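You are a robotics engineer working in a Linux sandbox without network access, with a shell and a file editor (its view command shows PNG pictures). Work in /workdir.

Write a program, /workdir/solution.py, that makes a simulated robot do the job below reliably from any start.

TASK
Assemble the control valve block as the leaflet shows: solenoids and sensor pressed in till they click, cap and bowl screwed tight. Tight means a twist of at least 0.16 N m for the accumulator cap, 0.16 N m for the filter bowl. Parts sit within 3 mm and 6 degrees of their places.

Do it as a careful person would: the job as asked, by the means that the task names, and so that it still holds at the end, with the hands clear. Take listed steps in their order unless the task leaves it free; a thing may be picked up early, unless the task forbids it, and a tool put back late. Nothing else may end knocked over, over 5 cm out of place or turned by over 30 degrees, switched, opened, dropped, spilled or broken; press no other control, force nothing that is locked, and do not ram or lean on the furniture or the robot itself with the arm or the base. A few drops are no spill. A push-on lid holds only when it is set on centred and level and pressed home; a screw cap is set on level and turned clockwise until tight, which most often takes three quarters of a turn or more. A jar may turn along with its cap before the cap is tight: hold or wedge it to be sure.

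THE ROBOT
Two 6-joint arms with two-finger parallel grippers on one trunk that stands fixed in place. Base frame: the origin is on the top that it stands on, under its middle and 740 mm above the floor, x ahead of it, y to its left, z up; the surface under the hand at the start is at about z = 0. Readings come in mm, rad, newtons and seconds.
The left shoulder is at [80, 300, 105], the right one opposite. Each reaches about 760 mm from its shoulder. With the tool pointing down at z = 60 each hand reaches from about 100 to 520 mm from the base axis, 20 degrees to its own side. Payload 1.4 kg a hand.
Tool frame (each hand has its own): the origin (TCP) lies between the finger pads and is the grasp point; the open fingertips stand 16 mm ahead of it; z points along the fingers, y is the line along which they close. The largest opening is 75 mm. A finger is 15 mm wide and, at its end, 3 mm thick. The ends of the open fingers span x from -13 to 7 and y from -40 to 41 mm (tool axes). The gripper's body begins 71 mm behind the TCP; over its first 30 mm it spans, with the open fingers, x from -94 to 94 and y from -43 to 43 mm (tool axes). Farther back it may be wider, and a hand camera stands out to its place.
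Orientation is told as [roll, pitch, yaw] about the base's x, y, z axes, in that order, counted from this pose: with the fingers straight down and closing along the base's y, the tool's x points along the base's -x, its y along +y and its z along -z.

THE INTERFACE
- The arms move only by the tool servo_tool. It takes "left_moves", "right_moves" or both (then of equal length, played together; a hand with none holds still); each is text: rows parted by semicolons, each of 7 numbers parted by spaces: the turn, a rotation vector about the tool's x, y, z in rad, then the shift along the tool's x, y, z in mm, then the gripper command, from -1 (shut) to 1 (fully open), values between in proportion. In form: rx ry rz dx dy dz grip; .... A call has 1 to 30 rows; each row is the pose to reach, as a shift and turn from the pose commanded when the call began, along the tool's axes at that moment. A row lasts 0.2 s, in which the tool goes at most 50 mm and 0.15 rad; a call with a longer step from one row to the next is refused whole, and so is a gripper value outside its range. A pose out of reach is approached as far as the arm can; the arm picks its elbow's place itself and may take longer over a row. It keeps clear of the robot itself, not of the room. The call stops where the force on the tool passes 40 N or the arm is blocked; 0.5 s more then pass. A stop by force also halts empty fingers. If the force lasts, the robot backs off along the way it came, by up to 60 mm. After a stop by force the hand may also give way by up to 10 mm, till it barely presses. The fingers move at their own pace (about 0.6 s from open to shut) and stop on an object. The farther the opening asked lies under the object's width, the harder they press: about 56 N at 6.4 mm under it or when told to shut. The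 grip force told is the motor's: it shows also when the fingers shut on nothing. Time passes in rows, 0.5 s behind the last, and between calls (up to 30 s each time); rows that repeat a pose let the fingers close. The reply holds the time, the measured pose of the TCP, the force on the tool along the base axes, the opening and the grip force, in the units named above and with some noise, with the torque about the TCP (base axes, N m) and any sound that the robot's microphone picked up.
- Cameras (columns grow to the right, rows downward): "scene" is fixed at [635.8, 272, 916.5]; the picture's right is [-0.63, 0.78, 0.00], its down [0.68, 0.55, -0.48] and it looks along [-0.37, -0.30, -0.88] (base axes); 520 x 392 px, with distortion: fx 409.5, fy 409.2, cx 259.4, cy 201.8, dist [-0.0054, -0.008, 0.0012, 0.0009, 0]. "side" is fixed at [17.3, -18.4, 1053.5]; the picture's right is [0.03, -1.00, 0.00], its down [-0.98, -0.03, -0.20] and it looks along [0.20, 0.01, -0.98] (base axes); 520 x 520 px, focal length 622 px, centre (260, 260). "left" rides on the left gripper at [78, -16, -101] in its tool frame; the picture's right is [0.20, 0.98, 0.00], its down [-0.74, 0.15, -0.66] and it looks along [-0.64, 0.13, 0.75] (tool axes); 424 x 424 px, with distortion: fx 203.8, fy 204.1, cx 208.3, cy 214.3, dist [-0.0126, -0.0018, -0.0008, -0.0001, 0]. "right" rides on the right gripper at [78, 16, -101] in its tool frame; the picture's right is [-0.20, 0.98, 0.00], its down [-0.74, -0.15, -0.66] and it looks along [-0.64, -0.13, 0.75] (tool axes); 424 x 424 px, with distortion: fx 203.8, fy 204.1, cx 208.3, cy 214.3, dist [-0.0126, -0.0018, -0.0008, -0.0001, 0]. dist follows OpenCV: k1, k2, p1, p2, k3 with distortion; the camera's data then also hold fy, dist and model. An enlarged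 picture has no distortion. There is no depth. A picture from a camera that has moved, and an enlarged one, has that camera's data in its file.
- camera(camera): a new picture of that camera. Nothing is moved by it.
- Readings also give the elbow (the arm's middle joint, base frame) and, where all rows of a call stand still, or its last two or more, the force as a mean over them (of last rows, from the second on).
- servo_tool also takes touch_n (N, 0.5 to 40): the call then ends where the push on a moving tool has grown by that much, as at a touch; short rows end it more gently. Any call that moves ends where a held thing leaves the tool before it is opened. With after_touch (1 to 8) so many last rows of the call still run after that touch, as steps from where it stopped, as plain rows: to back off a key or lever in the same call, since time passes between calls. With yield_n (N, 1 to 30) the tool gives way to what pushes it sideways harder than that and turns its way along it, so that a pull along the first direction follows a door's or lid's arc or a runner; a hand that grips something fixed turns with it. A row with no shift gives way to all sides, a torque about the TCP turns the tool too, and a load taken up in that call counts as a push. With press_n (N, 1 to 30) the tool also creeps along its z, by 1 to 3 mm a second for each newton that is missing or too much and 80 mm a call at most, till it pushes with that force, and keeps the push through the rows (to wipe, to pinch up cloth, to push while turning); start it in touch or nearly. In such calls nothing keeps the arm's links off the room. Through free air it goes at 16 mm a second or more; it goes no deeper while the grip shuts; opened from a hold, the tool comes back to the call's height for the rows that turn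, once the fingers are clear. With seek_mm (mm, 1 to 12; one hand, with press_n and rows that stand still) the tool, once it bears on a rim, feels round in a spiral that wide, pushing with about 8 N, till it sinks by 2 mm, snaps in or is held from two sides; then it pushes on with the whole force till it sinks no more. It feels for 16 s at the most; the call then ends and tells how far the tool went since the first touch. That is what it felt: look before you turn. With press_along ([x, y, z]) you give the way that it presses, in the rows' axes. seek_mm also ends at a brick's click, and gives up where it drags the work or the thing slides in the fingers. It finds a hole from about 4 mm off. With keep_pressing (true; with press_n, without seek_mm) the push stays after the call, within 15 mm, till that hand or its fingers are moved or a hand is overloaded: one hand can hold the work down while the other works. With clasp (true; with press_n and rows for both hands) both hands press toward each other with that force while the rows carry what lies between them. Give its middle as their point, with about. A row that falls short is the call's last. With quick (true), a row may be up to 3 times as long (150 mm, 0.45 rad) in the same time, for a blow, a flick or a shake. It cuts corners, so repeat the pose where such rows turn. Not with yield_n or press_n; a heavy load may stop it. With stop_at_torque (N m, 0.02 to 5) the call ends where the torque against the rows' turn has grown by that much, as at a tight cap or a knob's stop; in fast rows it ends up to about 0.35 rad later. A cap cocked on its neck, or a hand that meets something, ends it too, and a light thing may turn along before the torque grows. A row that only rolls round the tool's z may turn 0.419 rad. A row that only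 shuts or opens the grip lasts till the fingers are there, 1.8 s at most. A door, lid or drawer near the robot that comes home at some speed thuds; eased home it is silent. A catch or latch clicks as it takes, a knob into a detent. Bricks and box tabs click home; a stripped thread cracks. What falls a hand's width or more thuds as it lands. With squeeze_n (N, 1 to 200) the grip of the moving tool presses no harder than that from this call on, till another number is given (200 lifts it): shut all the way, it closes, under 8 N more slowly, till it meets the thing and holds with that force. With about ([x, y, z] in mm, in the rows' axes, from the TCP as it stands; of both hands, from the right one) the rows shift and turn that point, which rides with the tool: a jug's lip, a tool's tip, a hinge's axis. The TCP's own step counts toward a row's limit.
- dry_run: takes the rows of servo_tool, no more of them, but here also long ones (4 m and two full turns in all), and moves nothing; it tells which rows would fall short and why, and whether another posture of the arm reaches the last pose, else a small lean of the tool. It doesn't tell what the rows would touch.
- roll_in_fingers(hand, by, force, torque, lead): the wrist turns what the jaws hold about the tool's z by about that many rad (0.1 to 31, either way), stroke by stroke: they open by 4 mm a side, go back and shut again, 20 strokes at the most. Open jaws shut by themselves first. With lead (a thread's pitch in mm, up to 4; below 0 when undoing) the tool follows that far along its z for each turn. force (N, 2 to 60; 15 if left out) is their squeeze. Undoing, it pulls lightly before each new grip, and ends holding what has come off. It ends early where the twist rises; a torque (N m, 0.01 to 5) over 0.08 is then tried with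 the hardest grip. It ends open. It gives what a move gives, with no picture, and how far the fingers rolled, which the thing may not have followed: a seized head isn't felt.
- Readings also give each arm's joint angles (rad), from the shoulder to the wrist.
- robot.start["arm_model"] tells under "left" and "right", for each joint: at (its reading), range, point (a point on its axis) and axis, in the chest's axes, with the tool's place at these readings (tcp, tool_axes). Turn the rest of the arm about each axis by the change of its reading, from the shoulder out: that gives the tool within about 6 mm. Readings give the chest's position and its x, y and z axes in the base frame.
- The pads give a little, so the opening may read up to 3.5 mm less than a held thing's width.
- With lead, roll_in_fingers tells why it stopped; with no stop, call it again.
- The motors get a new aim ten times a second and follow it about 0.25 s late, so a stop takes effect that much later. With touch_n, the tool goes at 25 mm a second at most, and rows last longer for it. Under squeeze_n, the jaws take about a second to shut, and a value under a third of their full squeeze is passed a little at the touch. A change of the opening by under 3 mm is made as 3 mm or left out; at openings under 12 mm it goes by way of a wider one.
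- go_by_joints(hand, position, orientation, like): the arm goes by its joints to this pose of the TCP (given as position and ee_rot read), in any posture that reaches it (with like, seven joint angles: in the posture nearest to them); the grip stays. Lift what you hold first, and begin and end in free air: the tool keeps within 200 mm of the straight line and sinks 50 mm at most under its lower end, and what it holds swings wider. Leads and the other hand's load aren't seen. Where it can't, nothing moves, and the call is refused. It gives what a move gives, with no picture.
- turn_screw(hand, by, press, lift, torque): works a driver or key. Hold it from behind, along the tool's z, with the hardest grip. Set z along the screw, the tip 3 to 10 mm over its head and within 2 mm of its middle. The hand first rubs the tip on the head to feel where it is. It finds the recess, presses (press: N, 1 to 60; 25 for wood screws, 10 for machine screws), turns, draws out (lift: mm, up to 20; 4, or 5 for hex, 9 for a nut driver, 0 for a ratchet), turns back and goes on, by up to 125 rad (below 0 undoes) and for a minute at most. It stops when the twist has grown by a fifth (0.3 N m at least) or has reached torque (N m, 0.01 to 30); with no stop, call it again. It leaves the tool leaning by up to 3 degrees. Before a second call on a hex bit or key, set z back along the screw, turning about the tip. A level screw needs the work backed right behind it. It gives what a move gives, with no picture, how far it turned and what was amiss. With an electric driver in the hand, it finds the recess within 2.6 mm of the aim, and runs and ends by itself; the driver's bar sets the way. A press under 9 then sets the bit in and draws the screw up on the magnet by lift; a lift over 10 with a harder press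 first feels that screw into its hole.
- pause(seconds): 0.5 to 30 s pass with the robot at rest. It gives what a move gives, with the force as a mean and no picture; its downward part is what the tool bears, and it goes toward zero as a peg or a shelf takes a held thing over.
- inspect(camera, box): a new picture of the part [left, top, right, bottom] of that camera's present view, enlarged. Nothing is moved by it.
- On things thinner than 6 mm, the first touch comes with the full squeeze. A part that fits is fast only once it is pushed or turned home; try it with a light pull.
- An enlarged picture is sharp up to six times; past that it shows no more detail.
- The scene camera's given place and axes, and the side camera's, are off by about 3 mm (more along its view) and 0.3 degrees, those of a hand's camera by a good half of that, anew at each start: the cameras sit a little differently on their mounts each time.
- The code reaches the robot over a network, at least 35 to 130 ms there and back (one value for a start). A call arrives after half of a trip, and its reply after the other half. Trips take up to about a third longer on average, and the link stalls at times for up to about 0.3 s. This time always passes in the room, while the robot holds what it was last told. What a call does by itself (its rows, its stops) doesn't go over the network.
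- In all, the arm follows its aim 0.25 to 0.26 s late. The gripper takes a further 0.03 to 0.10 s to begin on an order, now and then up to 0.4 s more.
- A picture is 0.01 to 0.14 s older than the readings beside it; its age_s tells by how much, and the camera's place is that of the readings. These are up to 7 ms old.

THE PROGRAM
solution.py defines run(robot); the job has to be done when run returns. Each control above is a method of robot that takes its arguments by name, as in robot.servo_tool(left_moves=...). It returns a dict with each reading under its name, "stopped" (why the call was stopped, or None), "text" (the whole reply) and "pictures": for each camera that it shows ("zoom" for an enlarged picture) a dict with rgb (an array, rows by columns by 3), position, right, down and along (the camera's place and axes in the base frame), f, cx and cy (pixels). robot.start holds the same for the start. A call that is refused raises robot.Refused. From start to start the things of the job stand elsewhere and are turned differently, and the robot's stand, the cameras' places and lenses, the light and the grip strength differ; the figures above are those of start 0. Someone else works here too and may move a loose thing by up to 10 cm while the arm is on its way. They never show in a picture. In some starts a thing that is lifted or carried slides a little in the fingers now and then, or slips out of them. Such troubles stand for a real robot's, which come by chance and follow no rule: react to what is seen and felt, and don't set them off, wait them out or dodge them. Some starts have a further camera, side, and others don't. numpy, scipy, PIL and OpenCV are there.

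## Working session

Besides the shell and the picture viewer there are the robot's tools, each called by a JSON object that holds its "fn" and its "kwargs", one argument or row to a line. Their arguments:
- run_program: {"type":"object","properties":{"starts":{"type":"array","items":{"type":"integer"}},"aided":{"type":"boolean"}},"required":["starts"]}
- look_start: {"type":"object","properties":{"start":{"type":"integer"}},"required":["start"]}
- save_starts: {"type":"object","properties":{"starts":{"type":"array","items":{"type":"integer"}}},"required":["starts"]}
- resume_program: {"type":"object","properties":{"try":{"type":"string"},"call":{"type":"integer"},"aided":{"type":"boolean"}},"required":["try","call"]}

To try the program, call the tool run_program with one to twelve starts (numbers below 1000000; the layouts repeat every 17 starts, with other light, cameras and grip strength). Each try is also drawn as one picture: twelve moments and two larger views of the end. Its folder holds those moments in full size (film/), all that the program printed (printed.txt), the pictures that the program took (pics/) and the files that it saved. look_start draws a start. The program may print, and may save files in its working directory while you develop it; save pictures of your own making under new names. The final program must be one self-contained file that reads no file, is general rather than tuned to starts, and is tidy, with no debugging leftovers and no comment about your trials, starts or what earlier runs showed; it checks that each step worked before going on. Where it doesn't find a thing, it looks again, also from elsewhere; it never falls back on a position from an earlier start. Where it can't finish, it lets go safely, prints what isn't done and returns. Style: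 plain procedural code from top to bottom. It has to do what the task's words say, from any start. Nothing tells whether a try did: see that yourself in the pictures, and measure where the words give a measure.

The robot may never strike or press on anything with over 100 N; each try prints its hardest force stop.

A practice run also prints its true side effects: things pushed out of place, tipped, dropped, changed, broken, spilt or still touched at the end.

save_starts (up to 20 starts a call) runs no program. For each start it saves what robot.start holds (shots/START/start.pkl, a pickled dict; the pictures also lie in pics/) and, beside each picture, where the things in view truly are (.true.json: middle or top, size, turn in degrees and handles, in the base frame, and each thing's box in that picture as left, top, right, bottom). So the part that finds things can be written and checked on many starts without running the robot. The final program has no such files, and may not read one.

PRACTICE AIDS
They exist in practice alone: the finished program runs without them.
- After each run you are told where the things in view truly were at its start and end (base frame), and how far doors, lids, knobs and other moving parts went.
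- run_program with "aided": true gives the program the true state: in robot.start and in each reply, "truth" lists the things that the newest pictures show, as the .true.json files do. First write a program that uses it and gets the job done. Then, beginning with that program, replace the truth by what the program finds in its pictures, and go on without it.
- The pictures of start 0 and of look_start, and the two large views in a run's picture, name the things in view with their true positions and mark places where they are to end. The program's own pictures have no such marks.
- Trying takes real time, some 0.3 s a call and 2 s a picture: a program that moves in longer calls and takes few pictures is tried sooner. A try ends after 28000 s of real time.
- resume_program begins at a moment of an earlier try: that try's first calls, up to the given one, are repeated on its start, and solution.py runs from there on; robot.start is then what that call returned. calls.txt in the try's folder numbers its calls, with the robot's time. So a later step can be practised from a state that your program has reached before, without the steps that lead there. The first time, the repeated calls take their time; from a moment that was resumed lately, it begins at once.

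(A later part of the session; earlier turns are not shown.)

```bash
cd /workdir; cat src/a_base.py src/c_move.py
```

```text
"""Assemble the control valve block as its leaflet shows.

Lengths are mm and angles rad. A pose is a 4 x 4 matrix in the base frame. The hand cameras
find everything; the block is also their target for calibrating the arms.
"""
import re
from functools import lru_cache
from itertools import chain, islice, product
from types import SimpleNamespace

import cv2
import numpy as np
from scipy.spatial.transform import Rotation

HANDS = ('left', 'right')
SIDE = {'left': 1.0, 'right': -1.0}
UP = np.array([0.0, 0.0, 1.0])


# ---------------------------------------------------------------- the things

def spool_profile(r, colour):
    outline = [(0, 0), (r - 1, 0), (r, 1), (r, 8), (3, 8), (3, 13), (r, 13), (r, 19), (3, 19), (3, 24), (r, 24),
               (r, 32), (4, 32), (4, 55), (3, 56), (0, 56)]
    return [(a, z, colour) for a, z in outline]


# Every part is a turned shape: (radius, height, colour of the face that starts there), from foot to top.
PROFILES = {
    'piston': [(0, 0, 'steel'), (11, 0, 'steel'), (12, 1, 'steel'), (12, 5, 'dark'), (12, 8, 'steel'),
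               (12, 26, 'dark'), (12, 29, 'steel'), (12, 33, 'steel'), (11, 34, 'steel'), (0, 34, 'steel')],
    'cap': [(0, 0, 'slate'), (19.5, 0, 'slate'), (19.5, 26, 'slate'), (17.5, 28, 'slate'), (0, 28, 'slate')],
    'cartridge': [(0, 0, 'dark'), (13, 0, 'dark'), (14, 1, 'dark'), (13.9, 3, 'orange'), (13.9, 42, 'dark'),
                  (14, 44, 'dark'), (13, 45, 'dark'), (0, 45, 'dark')],
    'bowl': [(0, 0, 'dark'), (22.5, 0, 'dark'), (22.5, 50, 'dark'), (20.5, 52, 'dark'), (0, 52, 'dark')],
    'sensor': [(0, 0, 'brass'), (3.3, 0, 'brass'), (4, 0.7, 'brass'), (4, 12, 'brass'), (10.5, 12, 'brass'),
               (10.5, 20, 'brass'), (9, 20, 'white'), (9, 35.3, 'white'), (6, 36, 'white'), (6, 44, 'white'),
               (0, 44, 'white')],
    'green': spool_profile(7, 'green'),
    'red': spool_profile(5, 'red'),
    'blue': spool_profile(8, 'blue'),
    'yellow': spool_profile(6, 'yellow'),
    'solenoid': [(0, 0, 'olive'), (9.5, 0, 'olive'), (10.5, 1, 'olive'), (10.5, 6, 'olive'), (14, 6, 'olive'),
                 (14, 36, 'dark'), (14.25, 36, 'dark'), (14.25, 43, 'dark'), (7, 44, 'dark'), (7, 53, 'dark'),
                 (5.5, 53, 'dark'), (0, 53, 'dark')],
}
RADIUS = {kind: max(v[0] for v in profile) for kind, profile in PROFILES.items()}
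HEIGHT = {kind: profile[-1][1] for kind, profile in PROFILES.items()}

# The block's own frame lies on its top face; x points from the row of bores to the row of necks.
BLOCK_TOP = 56.0
BLOCK_FACE = (-55.0, 60.7, -111.8, 111.8)
BLOCK_PLATE = (-72.0, 76.0, -136.0, 136.0)
PLATE_TOP, BOLT_TOP = 12.0, 18.0
BORES = {'green': (-31.0, 81.0), 'red': (-31.0, 27.0), 'blue': (-31.0, -27.0), 'yellow': (-31.0, -81.0)}
ACCUMULATOR, FILTER, SENSOR_PORT = (31.0, 75.0), (31.0, -8.0), (31.0, -82.0)
NECK_TOP = 10.0
RACK_DEPTH = 15.0                           # so much of a spool is hidden where it stands in the rack
LEAFLET = (420.0, 193.0, 265.0)             # its width, and the depth and height of its sloping face
RING_TINT = {'green': (-1.0, -0.4, -0.9), 'red': (0.0, -1.0, -1.0), 'blue': (-1.0, -0.7, 0.0),
             'yellow': (0.1, -0.1, -1.0)}

S = SimpleNamespace()       # all that is known about this start; filled by run()


class Trouble(Exception):
    """A step did not work."""


# ---------------------------------------------------------------- geometry

def unit(v):
    return v / (np.linalg.norm(v, axis=-1, keepdims=True) + 1e-12)


def turn(vector):
    return cv2.Rodrigues(np.asarray(vector, float))[0]


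def turn_vector(R):
    return Rotation.from_matrix(R).as_rotvec()


def about_x(a):
    return np.array([[1, 0, 0], [0, np.cos(a), -np.sin(a)], [0, np.sin(a), np.cos(a)]])


def about_y(a):
    return np.array([[np.cos(a), 0, np.sin(a)], [0, 1, 0], [-np.sin(a), 0, np.cos(a)]])


def about_z(a):
    return np.array([[np.cos(a), -np.sin(a), 0], [np.sin(a), np.cos(a), 0], [0, 0, 1]])


def pose(position=(0, 0, 0), R=np.eye(3)):
    T = np.eye(4)
    T[:3, :3], T[:3, 3] = R, position
    return T


def inverse(T):
    return pose(-T[:3, :3].T @ T[:3, 3], T[:3, :3].T)


def carry(T, points):
    return np.asarray(points, float) @ T[:3, :3].T + T[:3, 3]


def nudged(T, step):
    """T shifted by step[:3] and turned by step[3:] about its own origin, both in base axes."""
    return pose(T[:3, 3] + step[:3], turn(step[3:]) @ T[:3, :3])


def difference(T, origin):
    """The step that nudges origin to T."""
    return np.r_[T[:3, 3] - origin[:3, 3], turn_vector(T[:3, :3] @ origin[:3, :3].T)]


def shifted(T, step):
    return pose(T[:3, 3] + step, T[:3, :3])


def raised(T, height):
    return shifted(T, height * UP)


def turned_about(T, point, vector):
    R = turn(vector)
    return pose(point + R @ (T[:3, 3] - point), R @ T[:3, :3])


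def swing(a, b):
    """The shortest turn from direction a to direction b, as a vector."""
    axis = np.cross(a, b)
    if np.linalg.norm(axis) < 1e-9:
        axis = np.cross(a, [0.6, 0.8, 0.0])
    return unit(axis) * np.arccos(np.clip(a @ b, -1, 1))


def tilt_of(T):
    return np.arccos(np.clip(T[2, 2], -1, 1))


def middle_of(kind, T):
    return carry(T, HEIGHT[kind] / 2 * UP)


def circle(centre, radius, count):
    """Points on a level circle and its anticlockwise tangents."""
    a = np.arange(count) * 2 * np.pi / count
    out = np.c_[np.cos(a), np.sin(a), 0 * a]
    return np.asarray(centre, float) + radius * out, np.cross(UP, out)


def segment(start, end, count):
    start, end = np.array(start, float), np.array(end, float)
    return start + np.outer((np.arange(count) + 0.5) / count, end - start), np.tile(unit(end - start), (count, 1))


# ---------------------------------------------------------------- the arms

DOWN = np.diag([-1.0, 1.0, -1.0])
MIRROR = np.diag([1.0, -1.0, 1.0, 1.0])
ARM_BASE = np.array([60.0, 300.0, 105.0])       # of the left arm; the right one is its mirror image
ARM_FOOT, ARM_FOOT_TOP = (23.0, 97.0, 199.0, 401.0), 52.0
UPPER_ARM, FOREARM, WRIST, HAND = 264.0, np.array([-60.0, 0.0, 245.0]), 74.0, np.array([44.0, 0.0, 166.3])
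JOINT_LOW = np.array([-2.5, -1.45, 0.55, -1.5, 0.3, -1.97])
JOINT_HIGH = np.array([2.5, 1.95, 2.95, 1.5, 2.85, 1.97])
TIP = np.array([1.0, 0.0, 15.0])                # between the fingertips, in the tool frame


def arm_base(hand):
    return ARM_BASE * [1, SIDE[hand], 1]


def tool_pose(hand, q):
    R = about_z(-q[0])
    p = ARM_BASE + R @ [20.0, 0, 0]
    for angle, link in zip(q[1:4], (UPPER_ARM * UP, FOREARM, WRIST * UP)):
        R = R @ about_y(angle)
        p = p + R @ link
    R = R @ about_x(-q[4]) @ about_y(q[5]) @ about_x(np.pi / 2)
    T = pose(p + R @ HAND, R)
    return T if hand == 'left' else MIRROR @ T @ MIRROR


def joint_angles(hand, T):
    """The six joint angles for a tool pose; out of reach, the elbow comes out straight."""
    T = T if hand == 'left' else MIRROR @ T @ MIRROR
    wrist = T[:3, 3] - T[:3, :3] @ HAND - ARM_BASE
    q1 = -np.arctan2(wrist[1], wrist[0])
    R = about_z(q1) @ T[:3, :3]
    q5 = np.arccos(np.clip(-R[1, 2], -1, 1))
    pitch = np.arctan2(R[0, 2], R[2, 2]) % (2 * np.pi)
    out, up = np.hypot(*wrist[:2]) - 20 - WRIST * np.sin(pitch), wrist[2] - WRIST * np.cos(pitch)
    fore = np.linalg.norm(FOREARM)
    bend = np.arccos(np.clip((out ** 2 + up ** 2 - UPPER_ARM ** 2 - fore ** 2) / (2 * UPPER_ARM * fore), -1, 1))
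    q2 = np.arctan2(out, up) - np.arctan2(fore * np.sin(bend), UPPER_ARM + fore * np.cos(bend))
    q3 = bend + np.arctan2(-FOREARM[0], FOREARM[2])
    roll = about_x(q5) @ about_y(-pitch) @ R @ about_x(-np.pi / 2)
    return np.array([q1, q2, q3, pitch - q2 - q3, q5, np.arctan2(roll[0, 2], roll[0, 0])])


# The estimate holds the block's x, y and yaw, then for each arm: six joint offsets, the shift and
# turn of its foot, and the shift and turn of its camera's mount.
ARM_TERMS = {'left': slice(3, 21), 'right': slice(21, 39)}
ARM_GUESS = np.r_[0, 0, -0.01, 0.013, 0.003, 0.002, 1.5, 0, -4, 0, -0.015, 0, np.zeros(6)]
ARM_SPREAD = np.r_[0.007, 0.004, 0.007, 0.045, 0.025, 0.04, 10, 3, 3, 0.004, 0.004, 0.004,
                   np.full(3, 1.5), np.full(3, 0.003)]
JOINT_SCATTER = np.array([0.0016, 0.0008, 0.0007, 0.001, 0.0008, 0.0008])


def joint_errors(hand, q, estimate):
    """How far the joints stand from their readings: their offsets, and their sag under the arm's weight."""
    wrist = 1.66 * np.sin(q[1] + q[2] + q[3]) - 0.14 * np.cos(q[5])
    elbow = wrist + 5.1 * np.sin(q[1] + q[2] - 0.24)
    shoulder = elbow + 8.2 * np.sin(q[1])
    sag = np.array([0, 0.85 * shoulder, 1.5 * elbow, 2.8 * wrist + 1.4 * np.tanh(10 * wrist), 0, 0]) / 1000
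    return estimate[ARM_TERMS[hand]][:6] + sag


def foot_error(hand, estimate):
    foot = pose(arm_base(hand))
    return nudged(foot, estimate[ARM_TERMS[hand]][6:12]) @ inverse(foot)


def true_pose(hand, read, estimate):
    q = joint_angles(hand, read)
    return foot_error(hand, estimate) @ tool_pose(hand, q + joint_errors(hand, q, estimate))


def motor_angles(hand, T):
    """What the joints must read for the tool to be truly at T."""
    q = joint_angles(hand, inverse(foot_error(hand, S.estimate)) @ T)
    return q - joint_errors(hand, q - joint_errors(hand, q, S.estimate), S.estimate)


def reach_margin(hand, T):
    q = motor_angles(hand, T)
    return min((q - JOINT_LOW).min(), (JOINT_HIGH - q).min())


def block_pose(estimate=None):
    x, y, yaw = (S.estimate if estimate is None else estimate)[:3]
    return pose((x, y, BLOCK_TOP), about_z(yaw))


def hand_pose(hand):
    return true_pose(hand, S.arms[hand].read, S.estimate)


def take_readings(reply):
    for hand, arm in S.arms.items():
        turned = Rotation.from_euler('xyz', reply[hand + '_ee_rot']).as_matrix()
        arm.read = pose(reply[hand + '_position'], turned @ DOWN)
        arm.width = reply[hand + '_grip_width']
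        arm.force = np.array(reply[hand + '_contact_force'])
        arm.torque = np.array(reply[hand + '_wrist_torque'])
    return reply


def stance(hand, tip, yaw, lean):
    """The tool pose with the fingertips at a point, yawed from the arm's own direction and leaning outward."""
    out = np.asarray(tip, float) - arm_base(hand)
    R = about_z(np.arctan2(out[1], out[0]) + yaw) @ about_y(-lean) @ DOWN
    return pose(tip - R @ TIP, R)


def upper_arm_gap(hand, T, points):
    """How near points that ride with the tool come to its own upper arm."""
    q = joint_angles(hand, inverse(foot_error(hand, S.estimate)) @ T)
    link = pose(ARM_BASE + about_z(-q[0]) @ [20.0, 0, 0], about_z(-q[0]) @ about_y(q[1]))
    x, y, z = carry(inverse(link), carry(tool_pose(hand, q), points) * [1, SIDE[hand], 1]).T
    return np.maximum(np.hypot(x, z - np.clip(z, 0, UPPER_ARM)) - 32, np.abs(y) - 38).min()


def within_reach(hand, T):
    """T, leant outward about the fingertips and drawn away from the arm's base no more than the arm needs; or None."""
    tip = carry(T, TIP)
    out = (tip - arm_base(hand)) * [1, 1, 0]
    near = max(0.0, 170 - np.linalg.norm(out))
    lean, away = 0.0, 0.0
    while lean < 1 and away < 100:
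        leant = shifted(turned_about(T, tip, lean * np.cross(unit(out), UP)), (away + 2 * near * lean) * unit(out))
        if reach_margin(hand, leant) < 0:
            lean += 0.02
        elif np.linalg.norm(out) < 260 and upper_arm_gap(hand, leant, hand_points(hand, 40)) < 7:
            away += 4
        else:
            return leant
    return None


# ---------------------------------------------------------------- moving

TREMOR = 0.008 * np.array([0.5, 0.5, -1, 1, 1, 1])


def grip_value(width):
    return float(np.clip(width / 37.5 - 1, -1, 1))


def rows_for(hand, aims):
    """The rows for tool poses as the motors read them."""
    arm = S.arms[hand]
    steps = [inverse(arm.aim) @ aim for aim in aims]
    rows = [(*turn_vector(step[:3, :3]), *step[:3, 3], grip_value(arm.grip)) for step in steps]
    return {hand + '_moves': '; '.join(' '.join('%.5f' % v for v in row) for row in rows)}


def aims_for(hand, poses):
    return [tool_pose(hand, motor_angles(hand, T)) for T in poses]


def robot_allows(hand, way, goals):
    """Whether the robot, which keeps its fingers clear of itself, would go on from this way to each of these poses."""
    way = way[::len(way) // 20 + 1]
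    text = S.robot.dry_run(**rows_for(hand, aims_for(hand, way + goals)))['text']
    short = re.search(r'fall short: row ([\d, ]*\d)', text)
    if short: note('   dry', len(way), len(goals), text[:200])
    return short is None or int(short[1].split(',')[-1]) <= len(way)


def send(hand, aims, pushing=False):
    """Command tool poses, as the motors read them, one row each."""
    arm = S.arms[hand]
    reply = take_readings(S.robot.servo_tool(**rows_for(hand, aims)))
    fell_short = not pushing and np.linalg.norm(arm.read[:3, 3] - aims[-1][:3, 3]) > 12
    arm.aim = arm.read if reply['stopped'] or fell_short else aims[-1]
    S.clicked |= re.search(r'^heard.*(snap|click)', reply['text'], re.MULTILINE) is not None
    if reply['stopped'] or fell_short or 'heard' in reply['text']: note('   !!', reply['stopped'], fell_short, re.findall('heard.*', reply['text']), arm.width, arm.force)
    if arm.held is not None and arm.width < 3:
        part, arm.held = arm.held, None
        part.last = carry(hand_pose(hand), TIP)
        raise Trouble('the %s slipped out of the fingers' % part.kind)
    return reply


def paced(start, poses, speed):
    """Rows through these poses at so many mm a row, starting and ending gently."""
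    poses = [start] + list(poses)
    steps = [difference(b, a) for a, b in zip(poses, poses[1:])]
    lengths = [max(np.linalg.norm(s[:3]) / speed, np.linalg.norm(s[3:]) / min(0.14, speed / 100), 1e-6) for s in steps]
    ends = np.cumsum(lengths)
    count = int(np.ceil(ends[-1])) + (ends[-1] > 1.5)
    pace = np.ones(count)
    pace[[0, -1]] = 0.5
    rows = []
    for place in np.cumsum(pace) / pace.sum() * ends[-1]:
        i = min(np.searchsorted(ends, place), len(steps) - 1)
        rows.append(nudged(poses[i], steps[i] * (1 - (ends[i] - place) / lengths[i])))
    return rows


def follow(hand, poses, speed=40.0):
    """Take the tool through these true poses."""
    rows = paced(S.arms[hand].aim, aims_for(hand, poses), speed)
    for first in range(0, len(rows), 30):
        reply = send(hand, rows[first:first + 30])
        if reply['stopped']:
            break
    return reply


def arc(hand, start, end):
    """Poses from start to end, swinging about the arm's base and leaning as the joints need."""
    base = arm_base(hand)
    ends = []
    for T in (start, end):
        out = carry(T, TIP) - base
        heading = np.arctan2(out[1], out[0])
        ends.append((np.array([np.hypot(*out[:2]), heading, out[2]]), about_z(-heading) @ T[:3, :3]))
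    (a, Ra), (b, Rb) = ends
    yaws = [np.arctan2(-R[0, 1], R[1, 1]) for R in (Ra, Rb)]
    rest = turn_vector(about_z(-yaws[1]) @ Rb @ (about_z(-yaws[0]) @ Ra).T)
    count = int(max(np.linalg.norm(difference(end, start)[:3]) / 12, abs(yaws[1] - yaws[0]) / 0.1,
                    np.linalg.norm(rest) / 0.1)) + 1
    poses = []
    for share in np.arange(1, count) / count:
        radius, heading, height = a + share * (b - a)
        R = about_z(heading + yaws[0] + share * (yaws[1] - yaws[0])) @ turn(share * rest) @ about_z(-yaws[0]) @ Ra
        tip = base + [radius * np.cos(heading), radius * np.sin(heading), height]
        poses.append(within_reach(hand, pose(tip - R @ TIP, R)))
    return poses + [end]


def move(hand, goal, speed=10.0):
    """Go straight to a pose near by."""
    if follow(hand, [goal], speed)['stopped']:
        raise Trouble('the %s hand was stopped' % hand)


def rise(hand, height, speed=15.0):
    """Go straight up, leaning only where the joints need it."""
    here = hand_pose(hand)
    poses = [within_reach(hand, raised(here, h)) for h in np.linspace(0, height, int(height / 10) + 2)[1:]]
    follow(hand, [T for T in poses if T is not None] or [here], speed)


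def settle(hand, goal, within=0.5):
    """Stand exactly at a pose. A dying tremor frees the joints from their friction; what is left over is corrected."""
    arm, q = S.arms[hand], motor_angles(hand, goal)
    tremor = [tool_pose(hand, q + size * TREMOR) for size in (1, 1, -0.8, -0.8, 0.6, 0.6, -0.4, -0.4, 0.2, 0.2, 0, 0)]
    far = 0
    for gain in (0.9, 0.6, 0.5, 0.5, 0.5):
        if send(hand, paced(arm.aim, tremor[-1:], 10)[-18:] + tremor)['stopped']:
            raise Trouble('the %s hand was stopped' % hand)
        miss = difference(goal, hand_pose(hand))
        far = far + 1 if np.linalg.norm(miss[:3]) > 4.5 else 0
        if far > 1:
            raise Trouble('the %s hand is held up' % hand)
        arm.aim = nudged(arm.aim, -gain * miss)
        note('   settle', miss * [1, 1, 1, 57, 57, 57])
        if np.hypot(*miss[:2]) < within and abs(miss[2]) < 3 * within:
            break


def ease_off(hand):
    arm = S.arms[hand]
    send(hand, paced(arm.aim, [arm.read], 8))


def push_down(hand, force):
    """Push straight down till something clicks or the push has grown to this force, then ease off."""
    arm, start = S.arms[hand], S.arms[hand].aim
    for depth in range(4, 81, 4):
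        reply = send(hand, [raised(start, 2 - depth), raised(start, -depth)], pushing=True)
        note('   push', depth, arm.read[:3, 3] - start[:3, 3], arm.force, arm.width)
        if S.clicked or reply['stopped'] or arm.force[2] > force:
            break
    ease_off(hand)


def set_grip(hand, width):
    S.arms[hand].grip = width
    return send(hand, [S.arms[hand].aim] * 2)


def begin(robot):
    vars(S).clear()
    S.robot, S.parts, S.holders, S.leaflet, S.working = robot, [], np.zeros((0, 3)), None, 'right'
    S.shunned, S.tried_spots, S.clicked = [], [], False
    S.arms = {hand: SimpleNamespace(grip=75.0, held=None, hold=None) for hand in HANDS}
    S.estimate = np.r_[300.0, 0.0, 0.0, ARM_GUESS, ARM_GUESS]
    S.covariance = np.diag(np.r_[15.0, 15.0, 0.06, ARM_SPREAD, ARM_SPREAD] ** 2)
    take_readings(robot.start)
    for hand, arm in S.arms.items():
        arm.aim = arm.read
        arm.view = make_view(hand, robot.start['pictures'][hand])
```

```bash
cd /workdir; cat src/d_plan.py
```

```text
# ---------------------------------------------------------------- keeping clear

def box_points(low, high, counts):
    return np.stack(np.meshgrid(*[np.linspace(*v) for v in zip(low, high, counts)]), -1).reshape(-1, 3)


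@lru_cache(None)
def hand_points(hand, width):
    """Points all over the fingers at this opening, the gripper's body, the wrist and the camera."""
    pieces = [box_points((-94, -44, -85), (8, 44, -62), (7, 6, 2)),
              box_points((-73, -29, -140), (-15, 29, -110), (3, 3, 2)),
              box_points((-135, -35, -205), (-10, 35, -140), (4, 3, 3)),
              box_points((25, -20, -122), (101, 20, -87), (6, 3, 3)) - [0, 17 * SIDE[hand], 0]]
    for z in (16, 11, 5, -2, -10, -19, -29, -40, -52):
        back, thick = (np.interp(-z, (-16, 6, 52), values) for values in ((-5, -25, -92), (3, 7.5, 27)))
        row = box_points((back, width / 2, z), (7, width / 2 + thick, z), (int((7 - back) / 9) + 2, 2, 1))
        pieces += [row, row * [1, -1, 1]]
    return np.vstack(pieces)


def posts(skip=None):
    """Upright cylinders, as x, y, radius and top, round everything small that stands in the way."""
    found = [(0, 0, 32, 1100), (0, 0, 58, 60)] + [(*arm_base(hand)[:2], 52, 150) for hand in HANDS]
    found += [(*point[:2], 9, 25) for point in S.holders]
    found += [(*carry(block_pose(), (*neck, 0))[:2], 17, BLOCK_TOP + NECK_TOP) for neck in (ACCUMULATOR, FILTER)]
    return np.array(found + part_posts(skip))


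def gap(points, cylinders):
    """How near these points come to the cylinders, the block, the arms' feet or the leaflet."""
    low, high = points.min(0) - 30, points.max(0) + 30
    x, y, radius, top = cylinders.T
    near = cylinders[(x + radius > low[0]) & (x - radius < high[0]) & (y + radius > low[1]) & (y - radius < high[1])
                     & (top > low[2])]
    aside = np.linalg.norm(points[:, None, :2] - near[:, :2], axis=2) - near[:, 2]
    least = np.maximum(aside, points[:, 2:] - near[:, 3]).min(initial=30.0)
    local = carry(inverse(block_pose()), points).T
    boxes = [(local, BLOCK_FACE, 0), (local, BLOCK_PLATE, BOLT_TOP - BLOCK_TOP),
             ((points[:, 0], np.abs(points[:, 1]), points[:, 2]), ARM_FOOT, ARM_FOOT_TOP)]
    for (x, y, z), (x0, x1, y0, y1), top in boxes:
        least = min(least, np.max([x0 - x, x - x1, y0 - y, y - y1, z - top], 0).min())
    if S.leaflet is not None:
        (x, y, z), (width, depth, height) = carry(inverse(S.leaflet), points).T, LEAFLET
        face = (z * depth - x * height) / np.hypot(depth, height)
        least = min(least, np.max([face, np.abs(y) - width / 2, z - height], 0).min() - 4)
    return least


def hand_gap(hand, T, width, cylinders):
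    """The room round a hand and what it holds; without cylinders, only that over the table."""
    arm = S.arms[hand]
    points = hand_points(hand, round(width))
    if arm.held is not None:
        points = np.vstack([points, part_hull(arm.held.kind, arm.hold)])
    own, points = upper_arm_gap(hand, T, points), carry(T, points)
    room = (points[:, 2] + np.where(np.linalg.norm(points - carry(T, TIP), axis=1) < 45, 12, 0)).min()
    other_arm = (*arm_base(HANDS[hand == 'left'])[:2], 60, 450)
    return room if cylinders is None else min(room, own, gap(points, np.vstack([cylinders, other_arm])))


def route(hand, start, end, height, radius):
    """Poses from start to end by way of a height, swinging at no more than a radius."""
    ends = []
    for T in (start, end):
        T = raised(T, max(0.0, height - carry(T, TIP)[2]))
        out = (carry(T, TIP) - arm_base(hand)) * [1, 1, 0]
        excess = np.linalg.norm(out) - np.clip(np.linalg.norm(out), 170, radius)
        ends.append([T, shifted(T, -excess * unit(out))])
    stops = [start] + [within_reach(hand, T) for T in ends[0] + ends[1][::-1]] + [end]
    if any(T is None for T in stops):
        return None
    poses = [T for a, b in zip(stops, stops[1:]) for T in arc(hand, a, b)]
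    return None if any(T is None for T in poses) else poses


def clear_route(hand, start, end, widths):
    """The lowest route that keeps well clear at these openings, or else the clearest; None if none will do."""
    cylinders, best, most = posts(), None, -np.inf
    needed = min([14] + [hand_gap(hand, T, w, cylinders) - 3 for T in (start, end) for w in widths])
    for radius, height in [*product((700, 400), (105, 125, 150, 175)), (330, 200)]:
        poses = route(hand, start, end, height, radius)
        if poses is not None:
            room = min(hand_gap(hand, T, w, cylinders) for T in poses for w in widths)
            if room > most:
                best, most = poses, room
            if room >= needed:
                break
    return best if most >= min(needed, 6) else None


def detours(hand, start, end):
    """Poses to go round by: either end swung aside, and one straight ahead of the arm."""
    swung = [turned_about(raised(T, max(0.0, 140 - carry(T, TIP)[2])), arm_base(hand), angle * UP)
             for angle in (0.4, -0.4, 0.8, -0.8) for T in (end, start)]
    poses = [within_reach(hand, T) for T in swung + [stance(hand, arm_base(hand) + [220, 0, 50], 0, 0.3)]]
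    return [T for T in poses if T is not None and hand_gap(hand, T, 75, posts()) > 14]


def find_way(hand, goal, width):
    """Poses through free air to a goal, for the present opening and this one; None if there is no clear way."""
    if goal is None:
        return None
    start, widths = hand_pose(hand), {S.arms[hand].width, width}
    poses = clear_route(hand, start, goal, widths)
    for via in [] if poses else detours(hand, start, goal):
        out, back = clear_route(hand, start, via, widths), clear_route(hand, via, goal, widths)
        if out and back:
            return out + back
    return poses


def travel(hand, goal, width=None):
    """Go to a pose in free air, and change the opening on the way."""
    arm = S.arms[hand]
    poses = find_way(hand, goal, arm.width if width is None else width)
    if poses is None:
        raise Trouble('there is no clear way for the %s hand' % hand)
    arm.grip = arm.grip if width is None else width
    if follow(hand, poses)['stopped']:
        raise Trouble('the %s hand was stopped on its way' % hand)


def park(hand):
    travel(hand, stance(hand, (250, 480 * SIDE[hand], 150), 0, 0.3))


def take_turn(hand):
    """Get the other hand out of this one's way."""
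    if S.working != hand:
        park(S.working)
    S.working = hand


# ---------------------------------------------------------------- choosing a grasp

# For each kind: how far from its foot the fingertips take it when it stands and when it lies, and its width there.
GRASPS = {'piston': (21, 22, 24), 'cap': (10, 19, 39), 'cartridge': (22, 30, 27), 'bowl': (24, 34, 45),
          'sensor': (23, 30, 18), 'solenoid': (21, 30, 28), **{colour: (38, 45, 8) for colour in BORES}}
WIDTH = {kind: grasp[2] for kind, grasp in GRASPS.items()}
OPENING = 14.0          # how much wider than a part the fingers come down over it
ASKEW = {'cap': 0.35, 'bowl': 0.25, 'piston': 0.2, 'cartridge': 0.15, 'solenoid': 0.1}
LEANS = (0.37, 0.5, 0.25, 0.62, 0.1, 0.75, 0.0, -0.1, -0.2)
YAWS = sorted(np.arange(-1.8, 1.81, 0.15), key=abs)


def by_ends(hold):
    return abs(hold[1, 2]) > 0.7


def width_in(kind, ends):
    """How wide a part is between the fingers."""
    return HEIGHT[kind] if ends else WIDTH[kind]


def merit_of(hand, T, width, rises, cylinders):
    """How good a pose is to work at, by the room round the hand there and at these heights over it.

    Poses like those that the robot refused, or that were tried before, count for less.
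    """
    penalty = sum(cost for whose, other, cost in S.shunned
                  if whose == hand and np.linalg.norm((T - other) * [100, 100, 100, 1]) < 25)
    if penalty == np.inf or min(reach_margin(hand, raised(T, h)) for h in rises) < 0.02:
        return -np.inf
    room = min(hand_gap(hand, raised(T, h), width, cylinders) for h in rises)
    return min(room, 15) - 3 * max(0, 6 - room) - penalty if room > 0.5 else -np.inf


def best_yaw(hand, tip, lean, width, rises, cylinders, tilt=np.zeros(3)):
    """The merit and pose of the best yaw for having the fingertips at a point."""
    best = (-np.inf, None)
    for yaw in YAWS:
        if 15 - 3 * abs(yaw) > best[0]:
            T = turned_about(stance(hand, tip, yaw, lean), tip, tilt)
            merit = merit_of(hand, T, width, rises, cylinders) - 3 * abs(yaw)
            best = (merit, T) if merit > best[0] else best
    return best


def top_of(part):
    return part_hull(part.kind, part.pose)[:, 2].max()


def best_pick(hand, part, lean):
    """The merit and pose for taking a part that stands on either end."""
    axis, height = part.pose[:3, 2], GRASPS[part.kind][0]
    tip = carry(part.pose, (height if axis[2] > 0 else HEIGHT[part.kind] - GRASPS[part.kind][1]) * UP)
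    rises = np.linspace(0, top_of(part) + 10 - tip[2], 3)
    return best_yaw(hand, tip, lean, WIDTH[part.kind] + OPENING, rises, posts(skip=part),
                    swing(UP, axis * np.sign(axis[2])))


def best_place(hand, part, seat, height, lean, spare=0.0):
    """The merit and pose for putting a part in its seat, held so high and with this lean, with some reach to spare."""
    foot, cylinders = carry(block_pose(), seat.place + seat.home * UP), posts(skip=part)
    beside = cylinders[np.linalg.norm(cylinders[:, :2] - foot[:2], axis=1) > 3]
    rises = (max(0, BLOCK_TOP + 18 - foot[2] - height), seat.first - seat.home + 20 + spare)
    return best_yaw(hand, foot + height * UP, lean, WIDTH[part.kind] + 8, rises, beside)


def plan_carry(part, seat):
    """The hand and its pose for taking a standing part so that it can go straight to its seat, or None."""
    best, most = None, -np.inf
    for lean in LEANS if tilt_of(part.pose) < 0.5 else ():
        for hand in HANDS:
            cost = 12 * abs(lean - LEANS[0]) + np.linalg.norm(carry(block_pose(), seat.place) - arm_base(hand)) / 100
            if 30 - cost > most:
                merit, pick = best_pick(hand, part, lean)
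                if merit + 15 - cost > most:
                    merit += best_place(hand, part, seat, GRASPS[part.kind][0], lean, 15)[0] - cost
                    best, most = ((hand, pick), merit) if merit > most else (best, most)
    return best


def lying_pick(part, way, lean, roll, ends):
    """The tool pose for taking a lying part across or by its ends, leaning along it and rolled about it; or None."""
    point = carry(part.pose, (HEIGHT[part.kind] / 2 if ends else GRASPS[part.kind][1]) * UP)
    R = turn(roll * way) @ about_z(np.arctan2(way[1], way[0]) + ends * np.pi / 2) @ about_y(-lean) @ DOWN
    lowest = 3 + 6 * abs(R[2, 0]) + (width_in(part.kind, ends) + OPENING) / 2 * abs(R[2, 1])
    deeper = min(5.0, point[2] - part_hull(part.kind, part.pose)[:, 2].min() - lowest)
    return pose(point + deeper * turn(roll * way) @ -UP - R @ TIP, R) if deeper > -1.5 else None


def best_lying_pick(hand, part, way, lean, rolls, ends):
    """The merit and pose of the best of these rolls for taking a lying part."""
    best, cylinders, width = (-np.inf, None), posts(skip=part), width_in(part.kind, ends) + OPENING
    for roll in rolls:
        T = lying_pick(part, way, lean, roll, ends)
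        merit = -np.inf if T is None else merit_of(hand, T, width, (0, 20, 40), cylinders) - 12 * abs(roll) - 20 * ends
        best = (merit, T) if merit > best[0] else best
    return best


def picks(part):
    """All ways to take a part however it stands or lies, as (hand, pose), the roomiest first."""
    axis, leans = part.pose[:3, 2], (0.7, 0.6, 0.78, 0.5, 0.37, 0.15, 0.0, -0.2, -0.4, -0.55, -0.63, -0.7)
    if abs(axis[2]) > 0.7:
        found = [(*best_pick(hand, part, lean), hand) for hand, lean in product(HANDS, leans)]
    else:
        grasps = [(lean, (0, 0.25, -0.25, 0.5, -0.5), False) for lean in leans]
        grasps += [(0, [roll], True) for roll in np.arange(-0.9, 0.91, 0.15)]
        found = [(*best_lying_pick(hand, part, way, *grasp), hand)
                 for hand, grasp, way in product(HANDS, grasps, (axis, -axis))]
    return [(hand, T) for merit, T, hand in sorted(found, key=lambda each: -each[0]) if merit > -np.inf]


def free_spots(hand, part):
    """Clear places on the table that this hand reaches well; first the roomy, near the block and not yet tried."""
    def cost(spot):
        tried = sum(np.linalg.norm(spot - other) < 60 for other in S.tried_spots)
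        return np.linalg.norm(spot - block_pose()[:3, 3]) - 4 * gap(spot + outer, cylinders) + 100 * tried

    spots, cylinders = grid_of(*table_grid(35)).reshape(-1, 3), posts(skip=part)
    away = np.linalg.norm((spots - arm_base(hand))[:, :2], axis=1)
    spots = spots[(230 < away) & (away < 430) & (spots[:, 0] > 130)]
    inner, outer = (circle((0, 0, 5), radius, 12)[0] for radius in (25, 70))
    return sorted([spot for spot in spots if gap(spot + inner, cylinders) > 28], key=cost)


def landings(hand, part, hold, quarters, first=()):
    """Ways to set a part, held so, on the table, as ((spot, yaw), tool pose); those given come first.

    It ends so many quarter turns from upright. A squat part may be let go a little askew, to keep the hand clear.
    """
    lean, slack = np.arctan2(-hold[0, 2], -hold[2, 2]), ASKEW.get(part.kind, 0)
    lean -= quarters * np.copysign(np.pi / 2, lean)
    lean += np.clip(np.clip(lean, -0.7, 0.8) - lean, -slack, slack)
    lean, possible = (0.2, quarters == 1) if by_ends(hold) else (lean, abs(lean) < 1.1)
    width, cylinders = width_in(part.kind, by_ends(hold)) + OPENING, posts(skip=part)
    level = stance(hand, np.zeros(3), 0, lean)
    height = -part_hull(part.kind, level @ hold)[:, 2].min()
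    if possible and hand_gap(hand, raised(level, height), width, None) > 7:
        for spot, yaw in chain(first, product(free_spots(hand, part), YAWS)):
            T = stance(hand, spot + height * UP, yaw, lean)
            if merit_of(hand, T, width, (0, 40), cylinders) > 7:
                yield (spot, yaw), T


def at_rest(kind, T):
    """The pose in which a part comes to rest on the table when it is let go at T."""
    axis = UP * np.sign(T[2, 2]) if abs(T[2, 2]) > 0.7 else unit(T[:3, 2] * [1, 1, 0])
    T = turned_about(T, middle_of(kind, T), swing(T[:3, 2], axis))
    return raised(T, -part_hull(kind, T)[:, 2].min())


def imagine(part, T, test):
    """What a test gives for the part at another pose."""
    before, part.pose = part.pose, T
    result = test()
    part.pose = before
    return result


def plan_shift(part, seat, quarters):
    """The hand, its pose for taking a part, and a way to set it down: upright, or on its side to be stood up next."""
    def serves():
        return plan_shift(part, seat, 0) if quarters else plan_carry(part, seat)

    tries = 0
    for hand, pick in picks(part):
        hold = inverse(pick) @ part.pose
        for way, T in islice(landings(hand, part, hold, quarters), 0, 48, 6):
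            tries += 1
            if tries < 40 and imagine(part, at_rest(part.kind, T @ hold), serves):
                return hand, pick, quarters, way
    return None


def over_pick(hand, part, pick):
    """The pose from which the hand comes down to take a part."""
    return within_reach(hand, raised(pick, max(top_of(part) + 25, 70) - carry(pick, TIP)[2]))


def plan_fetch(part, seat):
    """The best plan for a part that the robot allows: the hand, its pose, and the way to set it down, if any."""
    for _ in range(250):
        plan = plan_carry(part, seat) or plan_shift(part, seat, 0) or plan_shift(part, seat, 1)
        if plan is None:
            break
        hand, pick = plan[:2]
        width = width_in(part.kind, by_ends(inverse(pick) @ part.pose)) + OPENING
        take_turn(hand)
        if S.arms[hand].grip != width:
            set_grip(hand, width)
        way = find_way(hand, over_pick(hand, part, pick), width)
        around = [shifted(pick, step) for step in circle((0, 0, -2), 5, 6)[0]]
        descent = [raised(pick, h) for h in np.linspace(top_of(part) + 10 - carry(pick, TIP)[2], 0, 3)]
        allowed = way is not None and robot_allows(hand, way, descent + around)
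        S.shunned.append((hand, pick, 15 if allowed else np.inf))
        if allowed:
            return plan
    raise Trouble('the %s cannot be reached' % part.kind)
```

```bash
cd /workdir; cat src/e_find.py
```

```text
# ---------------------------------------------------------------- looking round

LOOK_HEIGHT = 135.0


def look_pose(hand, heading, radius, yaw=0.0, lean=-0.1):
    tip = arm_base(hand) * [1, 1, 0] + [radius * np.cos(heading), radius * np.sin(heading), LOOK_HEIGHT]
    return within_reach(hand, stance(hand, tip, yaw, lean))


def go_to(hand, T, width=0.0):
    take_turn(hand)
    travel(hand, T, width)


def look_from(hand, T):
    go_to(hand, T)
    return snap(hand)


def find_block():
    """Sweep the table until the block's rings show. Gives the views taken."""
    views = []
    for radius in (290, 200, 370):
        for hand in HANDS:
            for heading in (-0.7, -1.15, -0.2, 0.4):
                views.append(look_from(hand, look_pose(hand, heading * SIDE[hand], radius)))
                T, merit = search_rings(views[-1], np.arange(170, 480, 5.0), np.arange(-450, 450, 5.0),
                                        np.arange(-0.3, 0.31, 0.06))
                S.estimate[:3] = T[0, 3], T[1, 3], np.arctan2(T[1, 0], T[0, 0])
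                if merit > 0.45 and sight_block(views[-1]) is not None:
                    return views
    raise Trouble('the block was not found')


def table_grid(step, centre=None, reach=None):
    """The x and y of a grid over the work area, or over the part of it round a point."""
    xs, ys = np.arange(40, S.estimate[0] + 280, step), S.estimate[1] + np.arange(-470, 470, step)
    if centre is None:
        return xs, ys
    return xs[np.abs(xs - centre[0]) < reach], ys[np.abs(ys - centre[1]) < reach]


def imagined_view(hand, T):
    view = SimpleNamespace(**vars(S.arms[hand].plain))
    view.pose = T @ view.mount
    return view


def share_in_view(hand, T, points, skip):
    """The share of these points that neither the block nor a part hides from the camera at this tool pose."""
    eye = imagined_view(hand, T).pose[:3, 3]
    return np.mean(~behind_block(points + UP, eye) & ~behind_parts(points, eye, skip))


def pose_to_see(hand, point, yaw, lean):
    """The tool pose at looking height from which a point shows well clear of the fingers."""
    T = stance(hand, point, yaw, lean)
    eye, ray = imagined_view(hand, T).pose[:3, 3], T[:3, :3] @ [-0.28, 0, 0.96]
    way = (eye[2] + LOOK_HEIGHT - 2 * point[2]) / -ray[2]
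    return shifted(T, point - way * ray - eye)


def best_look(points, skip=None):
    """The hand and its pose that show these points best."""
    best, most, middle, cylinders = None, -np.inf, points.mean(0), posts()
    for hand in HANDS:
        for lean in (0.3, 0.05, -0.2, 0.55, 0.8):
            for yaw in (0, 0.5, -0.5, 1, -1, 1.5, -1.5):
                T = pose_to_see(hand, middle, yaw, lean)
                merit = 20 * share_in_view(hand, T, points, skip) - abs(yaw) - 4 * abs(lean - 0.3)
                merit -= np.linalg.norm(middle - arm_base(hand)) / 100
                if merit > most and reach_margin(hand, T) > 0.02 and hand_gap(hand, T, 0, cylinders) > 15:
                    best, most = (hand, T), merit
    return best


def covering_looks(xs, ys, planned=()):
    """Looks, as (hand, pose), that show every place of this grid from about two sides."""
    points = surface_grid(xs, ys).reshape(-1, 3) + 8 * UP
    cylinders, choices = posts(), []
    for hand in HANDS:
        for heading in np.arange(-1.25, 1.3, 0.25):
            for radius, yaw in ((175, 0), (175, 1.3), (175, -1.3), (260, 0), (350, 0), (440, 0)):
                T = look_pose(hand, heading, radius, yaw)
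                if T is not None and T[0, 3] < S.estimate[0] + 150 and hand_gap(hand, T, 0, cylinders) > 20:
                    choices.append((hand, T))
    views = [imagined_view(*look) for look in list(planned) + choices]
    gains = np.minimum([worth(view, points) * ~behind_parts(points, view.pose[:3, 3], None) for view in views], 0.4)
    seen, looks = gains[:len(planned)].sum(0), list(planned)
    while True:
        added = (np.sqrt(np.minimum(seen + gains[len(planned):], 0.7)) - np.sqrt(np.minimum(seen, 0.7))).sum(1)
        if added.max() < 0.003 * len(points) + 0.8:
            break
        looks.append(choices[added.argmax()])
        seen = seen + gains[len(planned) + added.argmax()]
    return sorted(looks, key=lambda look: (look[0] != S.working, look[0], joint_angles(*look)[0]))


def take_looks(looks):
    views = []
    for hand, T in looks:
        views.append(look_from(hand, T))
        sight_block(views[-1])
    for view in views:
        view.pose = camera_pose(view, S.estimate)
    return [view for view in views if len(table_pixels(view)) > 60]


def survey():
    """Find the block, calibrate both arms on it, and find the parts and what else stands about."""
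    for hand in HANDS:
        S.arms[hand].grip = 0.0
        rise(hand, 40)
        S.arms[hand].plain = snap(hand)
    find_block()
    planned = []
    for hand in HANDS:
        out = (block_pose()[:3, 3] - arm_base(hand))[:2]
        planned += [(hand, look_pose(hand, np.arctan2(out[1], out[0]), min(np.linalg.norm(out), 450), yaw, lean))
                    for yaw, lean in ((0, 0.1), (-0.8, 0.37), (0.8, 0.2), (0, 0.65))]
    for y in (60, -60):
        planned.append(best_look(carry(block_pose(), segment((BLOCK_FACE[1] + 8, y - 50, -44),
                                                             (BLOCK_FACE[1] + 8, y + 50, -44), 9)[0])))
    views = take_looks(covering_looks(*table_grid(25), list(filter(None, planned))))
    S.leaflet = find_leaflet(views)
    for kind, T, merit in spot_parts(views, list(PROFILES) + ['solenoid'] * 3, *table_grid(3)):
        note('   spotted', kind, T[:3, 3], '%.2f' % merit)
        S.parts.append(SimpleNamespace(kind=kind, pose=T if merit > 0.18 else None, last=T[:3, 3], fitted=False))
    S.holders = find_holders(views)


# ---------------------------------------------------------------- making sure of a part

FINE = [3, 2, 1.6, 1.5, 1.2, 1.2]


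def close_up(hand, kind, T):
    return snap(hand, middle_of(kind, T), 1.4 * np.hypot(HEIGHT[kind], 2 * RADIUS[kind]))


def best_fit(view, mask, outline, starts, spread):
    """The best of the fits from these starts; the first one is favoured."""
    fits = [fit_outline([(view, mask)], outline, T, spread, FINE) for T in starts]
    return max(fits, key=lambda fit: fit.matched * fit.share * (1.2 if fit is fits[0] else 1))


def measure(hand, kind, T, skip):
    """The pose of a part that is about at T, from an enlarged picture; None if no such part shows there.

    A poor fit is tried again with the part tilted, the other way round, nearer and farther.
    """
    close, middle = close_up(hand, kind, T), middle_of(kind, T)
    mask, ray = clear_mask(close, skip), unit(middle - close.pose[:3, 3])
    outline = part_outline(kind, RACK_DEPTH * (kind in BORES and T[2, 2] > 0.7))
    if abs(T[2, 2]) > 0.7:
        starts = [shifted(T, way * unit(ray * [1, 1, 0])) for way in (0, 3, -3)]
        fit = best_fit(close, mask, outline, starts, spread_of([3, 3, 2], [0.004, 0.004, 1e-4]))
        turns = [0.2 * axis for axis in circle((0, 0, 0), 1, 8)[0]]
    else:
        starts = [turned_about(shifted(T, way * T[:3, 2]), middle, angle * UP)
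                  for way in (0, 3, -3) for angle in (0, 0.1, -0.1, 0.2, -0.2)]
        fit = best_fit(close, mask, outline, starts, spread_of([3, 3, 2], [0.01, 0.01, 0.1]))
        turns = [np.pi * UP] + [angle * np.cross(UP, T[:3, 2]) for angle in (0.15, -0.15, 0.3, -0.3)]
    note('measure', kind, 'moved', middle_of(kind, fit.pose) - middle, 'at', middle_of(kind, fit.pose), fit.pose[:3, 2], 'share %.2f' % fit.share, fit.matched)
    if fit.share < 0.8:
        spread = spread_of(3, 0.1)
        other = best_fit(close, mask, outline, [turned_about(T, middle, vector) for vector in turns], spread)
        starts = [shifted(each.pose, way * ray) for each in (other, fit) for way in (0, 7, -7, 14, -14)]
        other = best_fit(close, mask, outline, starts, spread)
        note('   other', middle_of(kind, other.pose), other.pose[:3, 2], 'share %.2f' % other.share, other.matched)
        fit = other if other.share > fit.share + 0.1 else fit
    return fit.pose if fit.share > 0.55 and fit.matched > 30 else None


def best_shift(view, part, reach):
    """The best likeness of a part within some reach of its pose, and the pose that has it."""
    near = np.arange(-reach, reach + 0.1, 1.5)
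    shifts = grid_of(near, near)
    merit = likeness_map([view], part.kind, middle_of(part.kind, part.pose) + shifts, part.pose[:3, 2], part)
    shift = shifts[np.unravel_index(merit.argmax(), merit.shape)] * (merit.max() > 0.05)
    note('shift', part.kind, 'merit %.2f' % merit.max(), shift)
    return merit.max(), shifted(part.pose, shift)


def examine(hand, part, reach):
    """A new view, and the pose of a loose part within some reach of where it was; None if it is not there."""
    whole = snap(hand)
    sight_block(whole)
    return whole, measure(hand, part.kind, best_shift(whole, part, reach)[1], part)


def notice_moves(hand, view, target):
    """Look for loose parts that somebody has put near the target."""
    def firmness(part):
        return 0 if part.pose is None else 1 + (best_shift(view, part, 3)[0] > 0.15), np.linalg.norm(part.last - spot)

    grid = grid_of(*table_grid(3, target.last, 100))
    others = [part for part in S.parts if not part.fitted and (part is not target or part.pose is None)]
    for kind in sorted({part.kind for part in others}) if grid.size else ():
        merit = likeness_map([view], kind, grid + HEIGHT[kind] / 2 * UP, UP)
        spot = grid[np.unravel_index(merit.argmax(), merit.shape)]
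        if merit.max() > 0.25: note('   stray?', kind, spot, '%.2f' % merit.max())
        T = measure(hand, kind, pose(spot), None) if merit.max() > 0.25 else None
        if T is not None and looks_like(view, kind, T, None):
            place_at(min([part for part in others if part.kind == kind], key=firmness), T)


def place_at(part, T):
    """Keep a part's new pose, or None for not known, and the last place at which it was thought to be."""
    part.pose = T
    part.last = part.last if T is None else middle_of(part.kind, T)


def look_at(part):
    """Go and look at a loose part and its surroundings. Its pose is None afterwards if it is not there."""
    look = best_look(part_hull(part.kind, part.pose), part)
    if look is None:
        part.pose = None
        return
    go_to(*look)
    view, T = examine(look[0], part, 12)
    place_at(part, T if T is not None and looks_like(view, part.kind, T, part) else None)
    notice_moves(look[0], view, part)


def locate(part):
    """Make sure where a loose part is. If it has gone, search round that place first, then all over the table."""
    if part.pose is not None:
        look_at(part)
    centre, tried = part.last, []
    for reach, step, guesses in ((135, 20, 4), (240, 25, 4), (2000, 25, 8)):
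        if part.pose is None:
            views = take_looks(covering_looks(*table_grid(step, centre, reach)))
            note('search', part.kind, centre, reach, len(views))
            for T in islice(likely_poses(views, part.kind, *table_grid(3, centre, reach), tried), guesses):
                place_at(part, T)
                look_at(part)
                if part.pose is not None:
                    break
    if part.pose is None:
        part.last = centre
        raise Trouble('the %s was not found' % part.kind)
```

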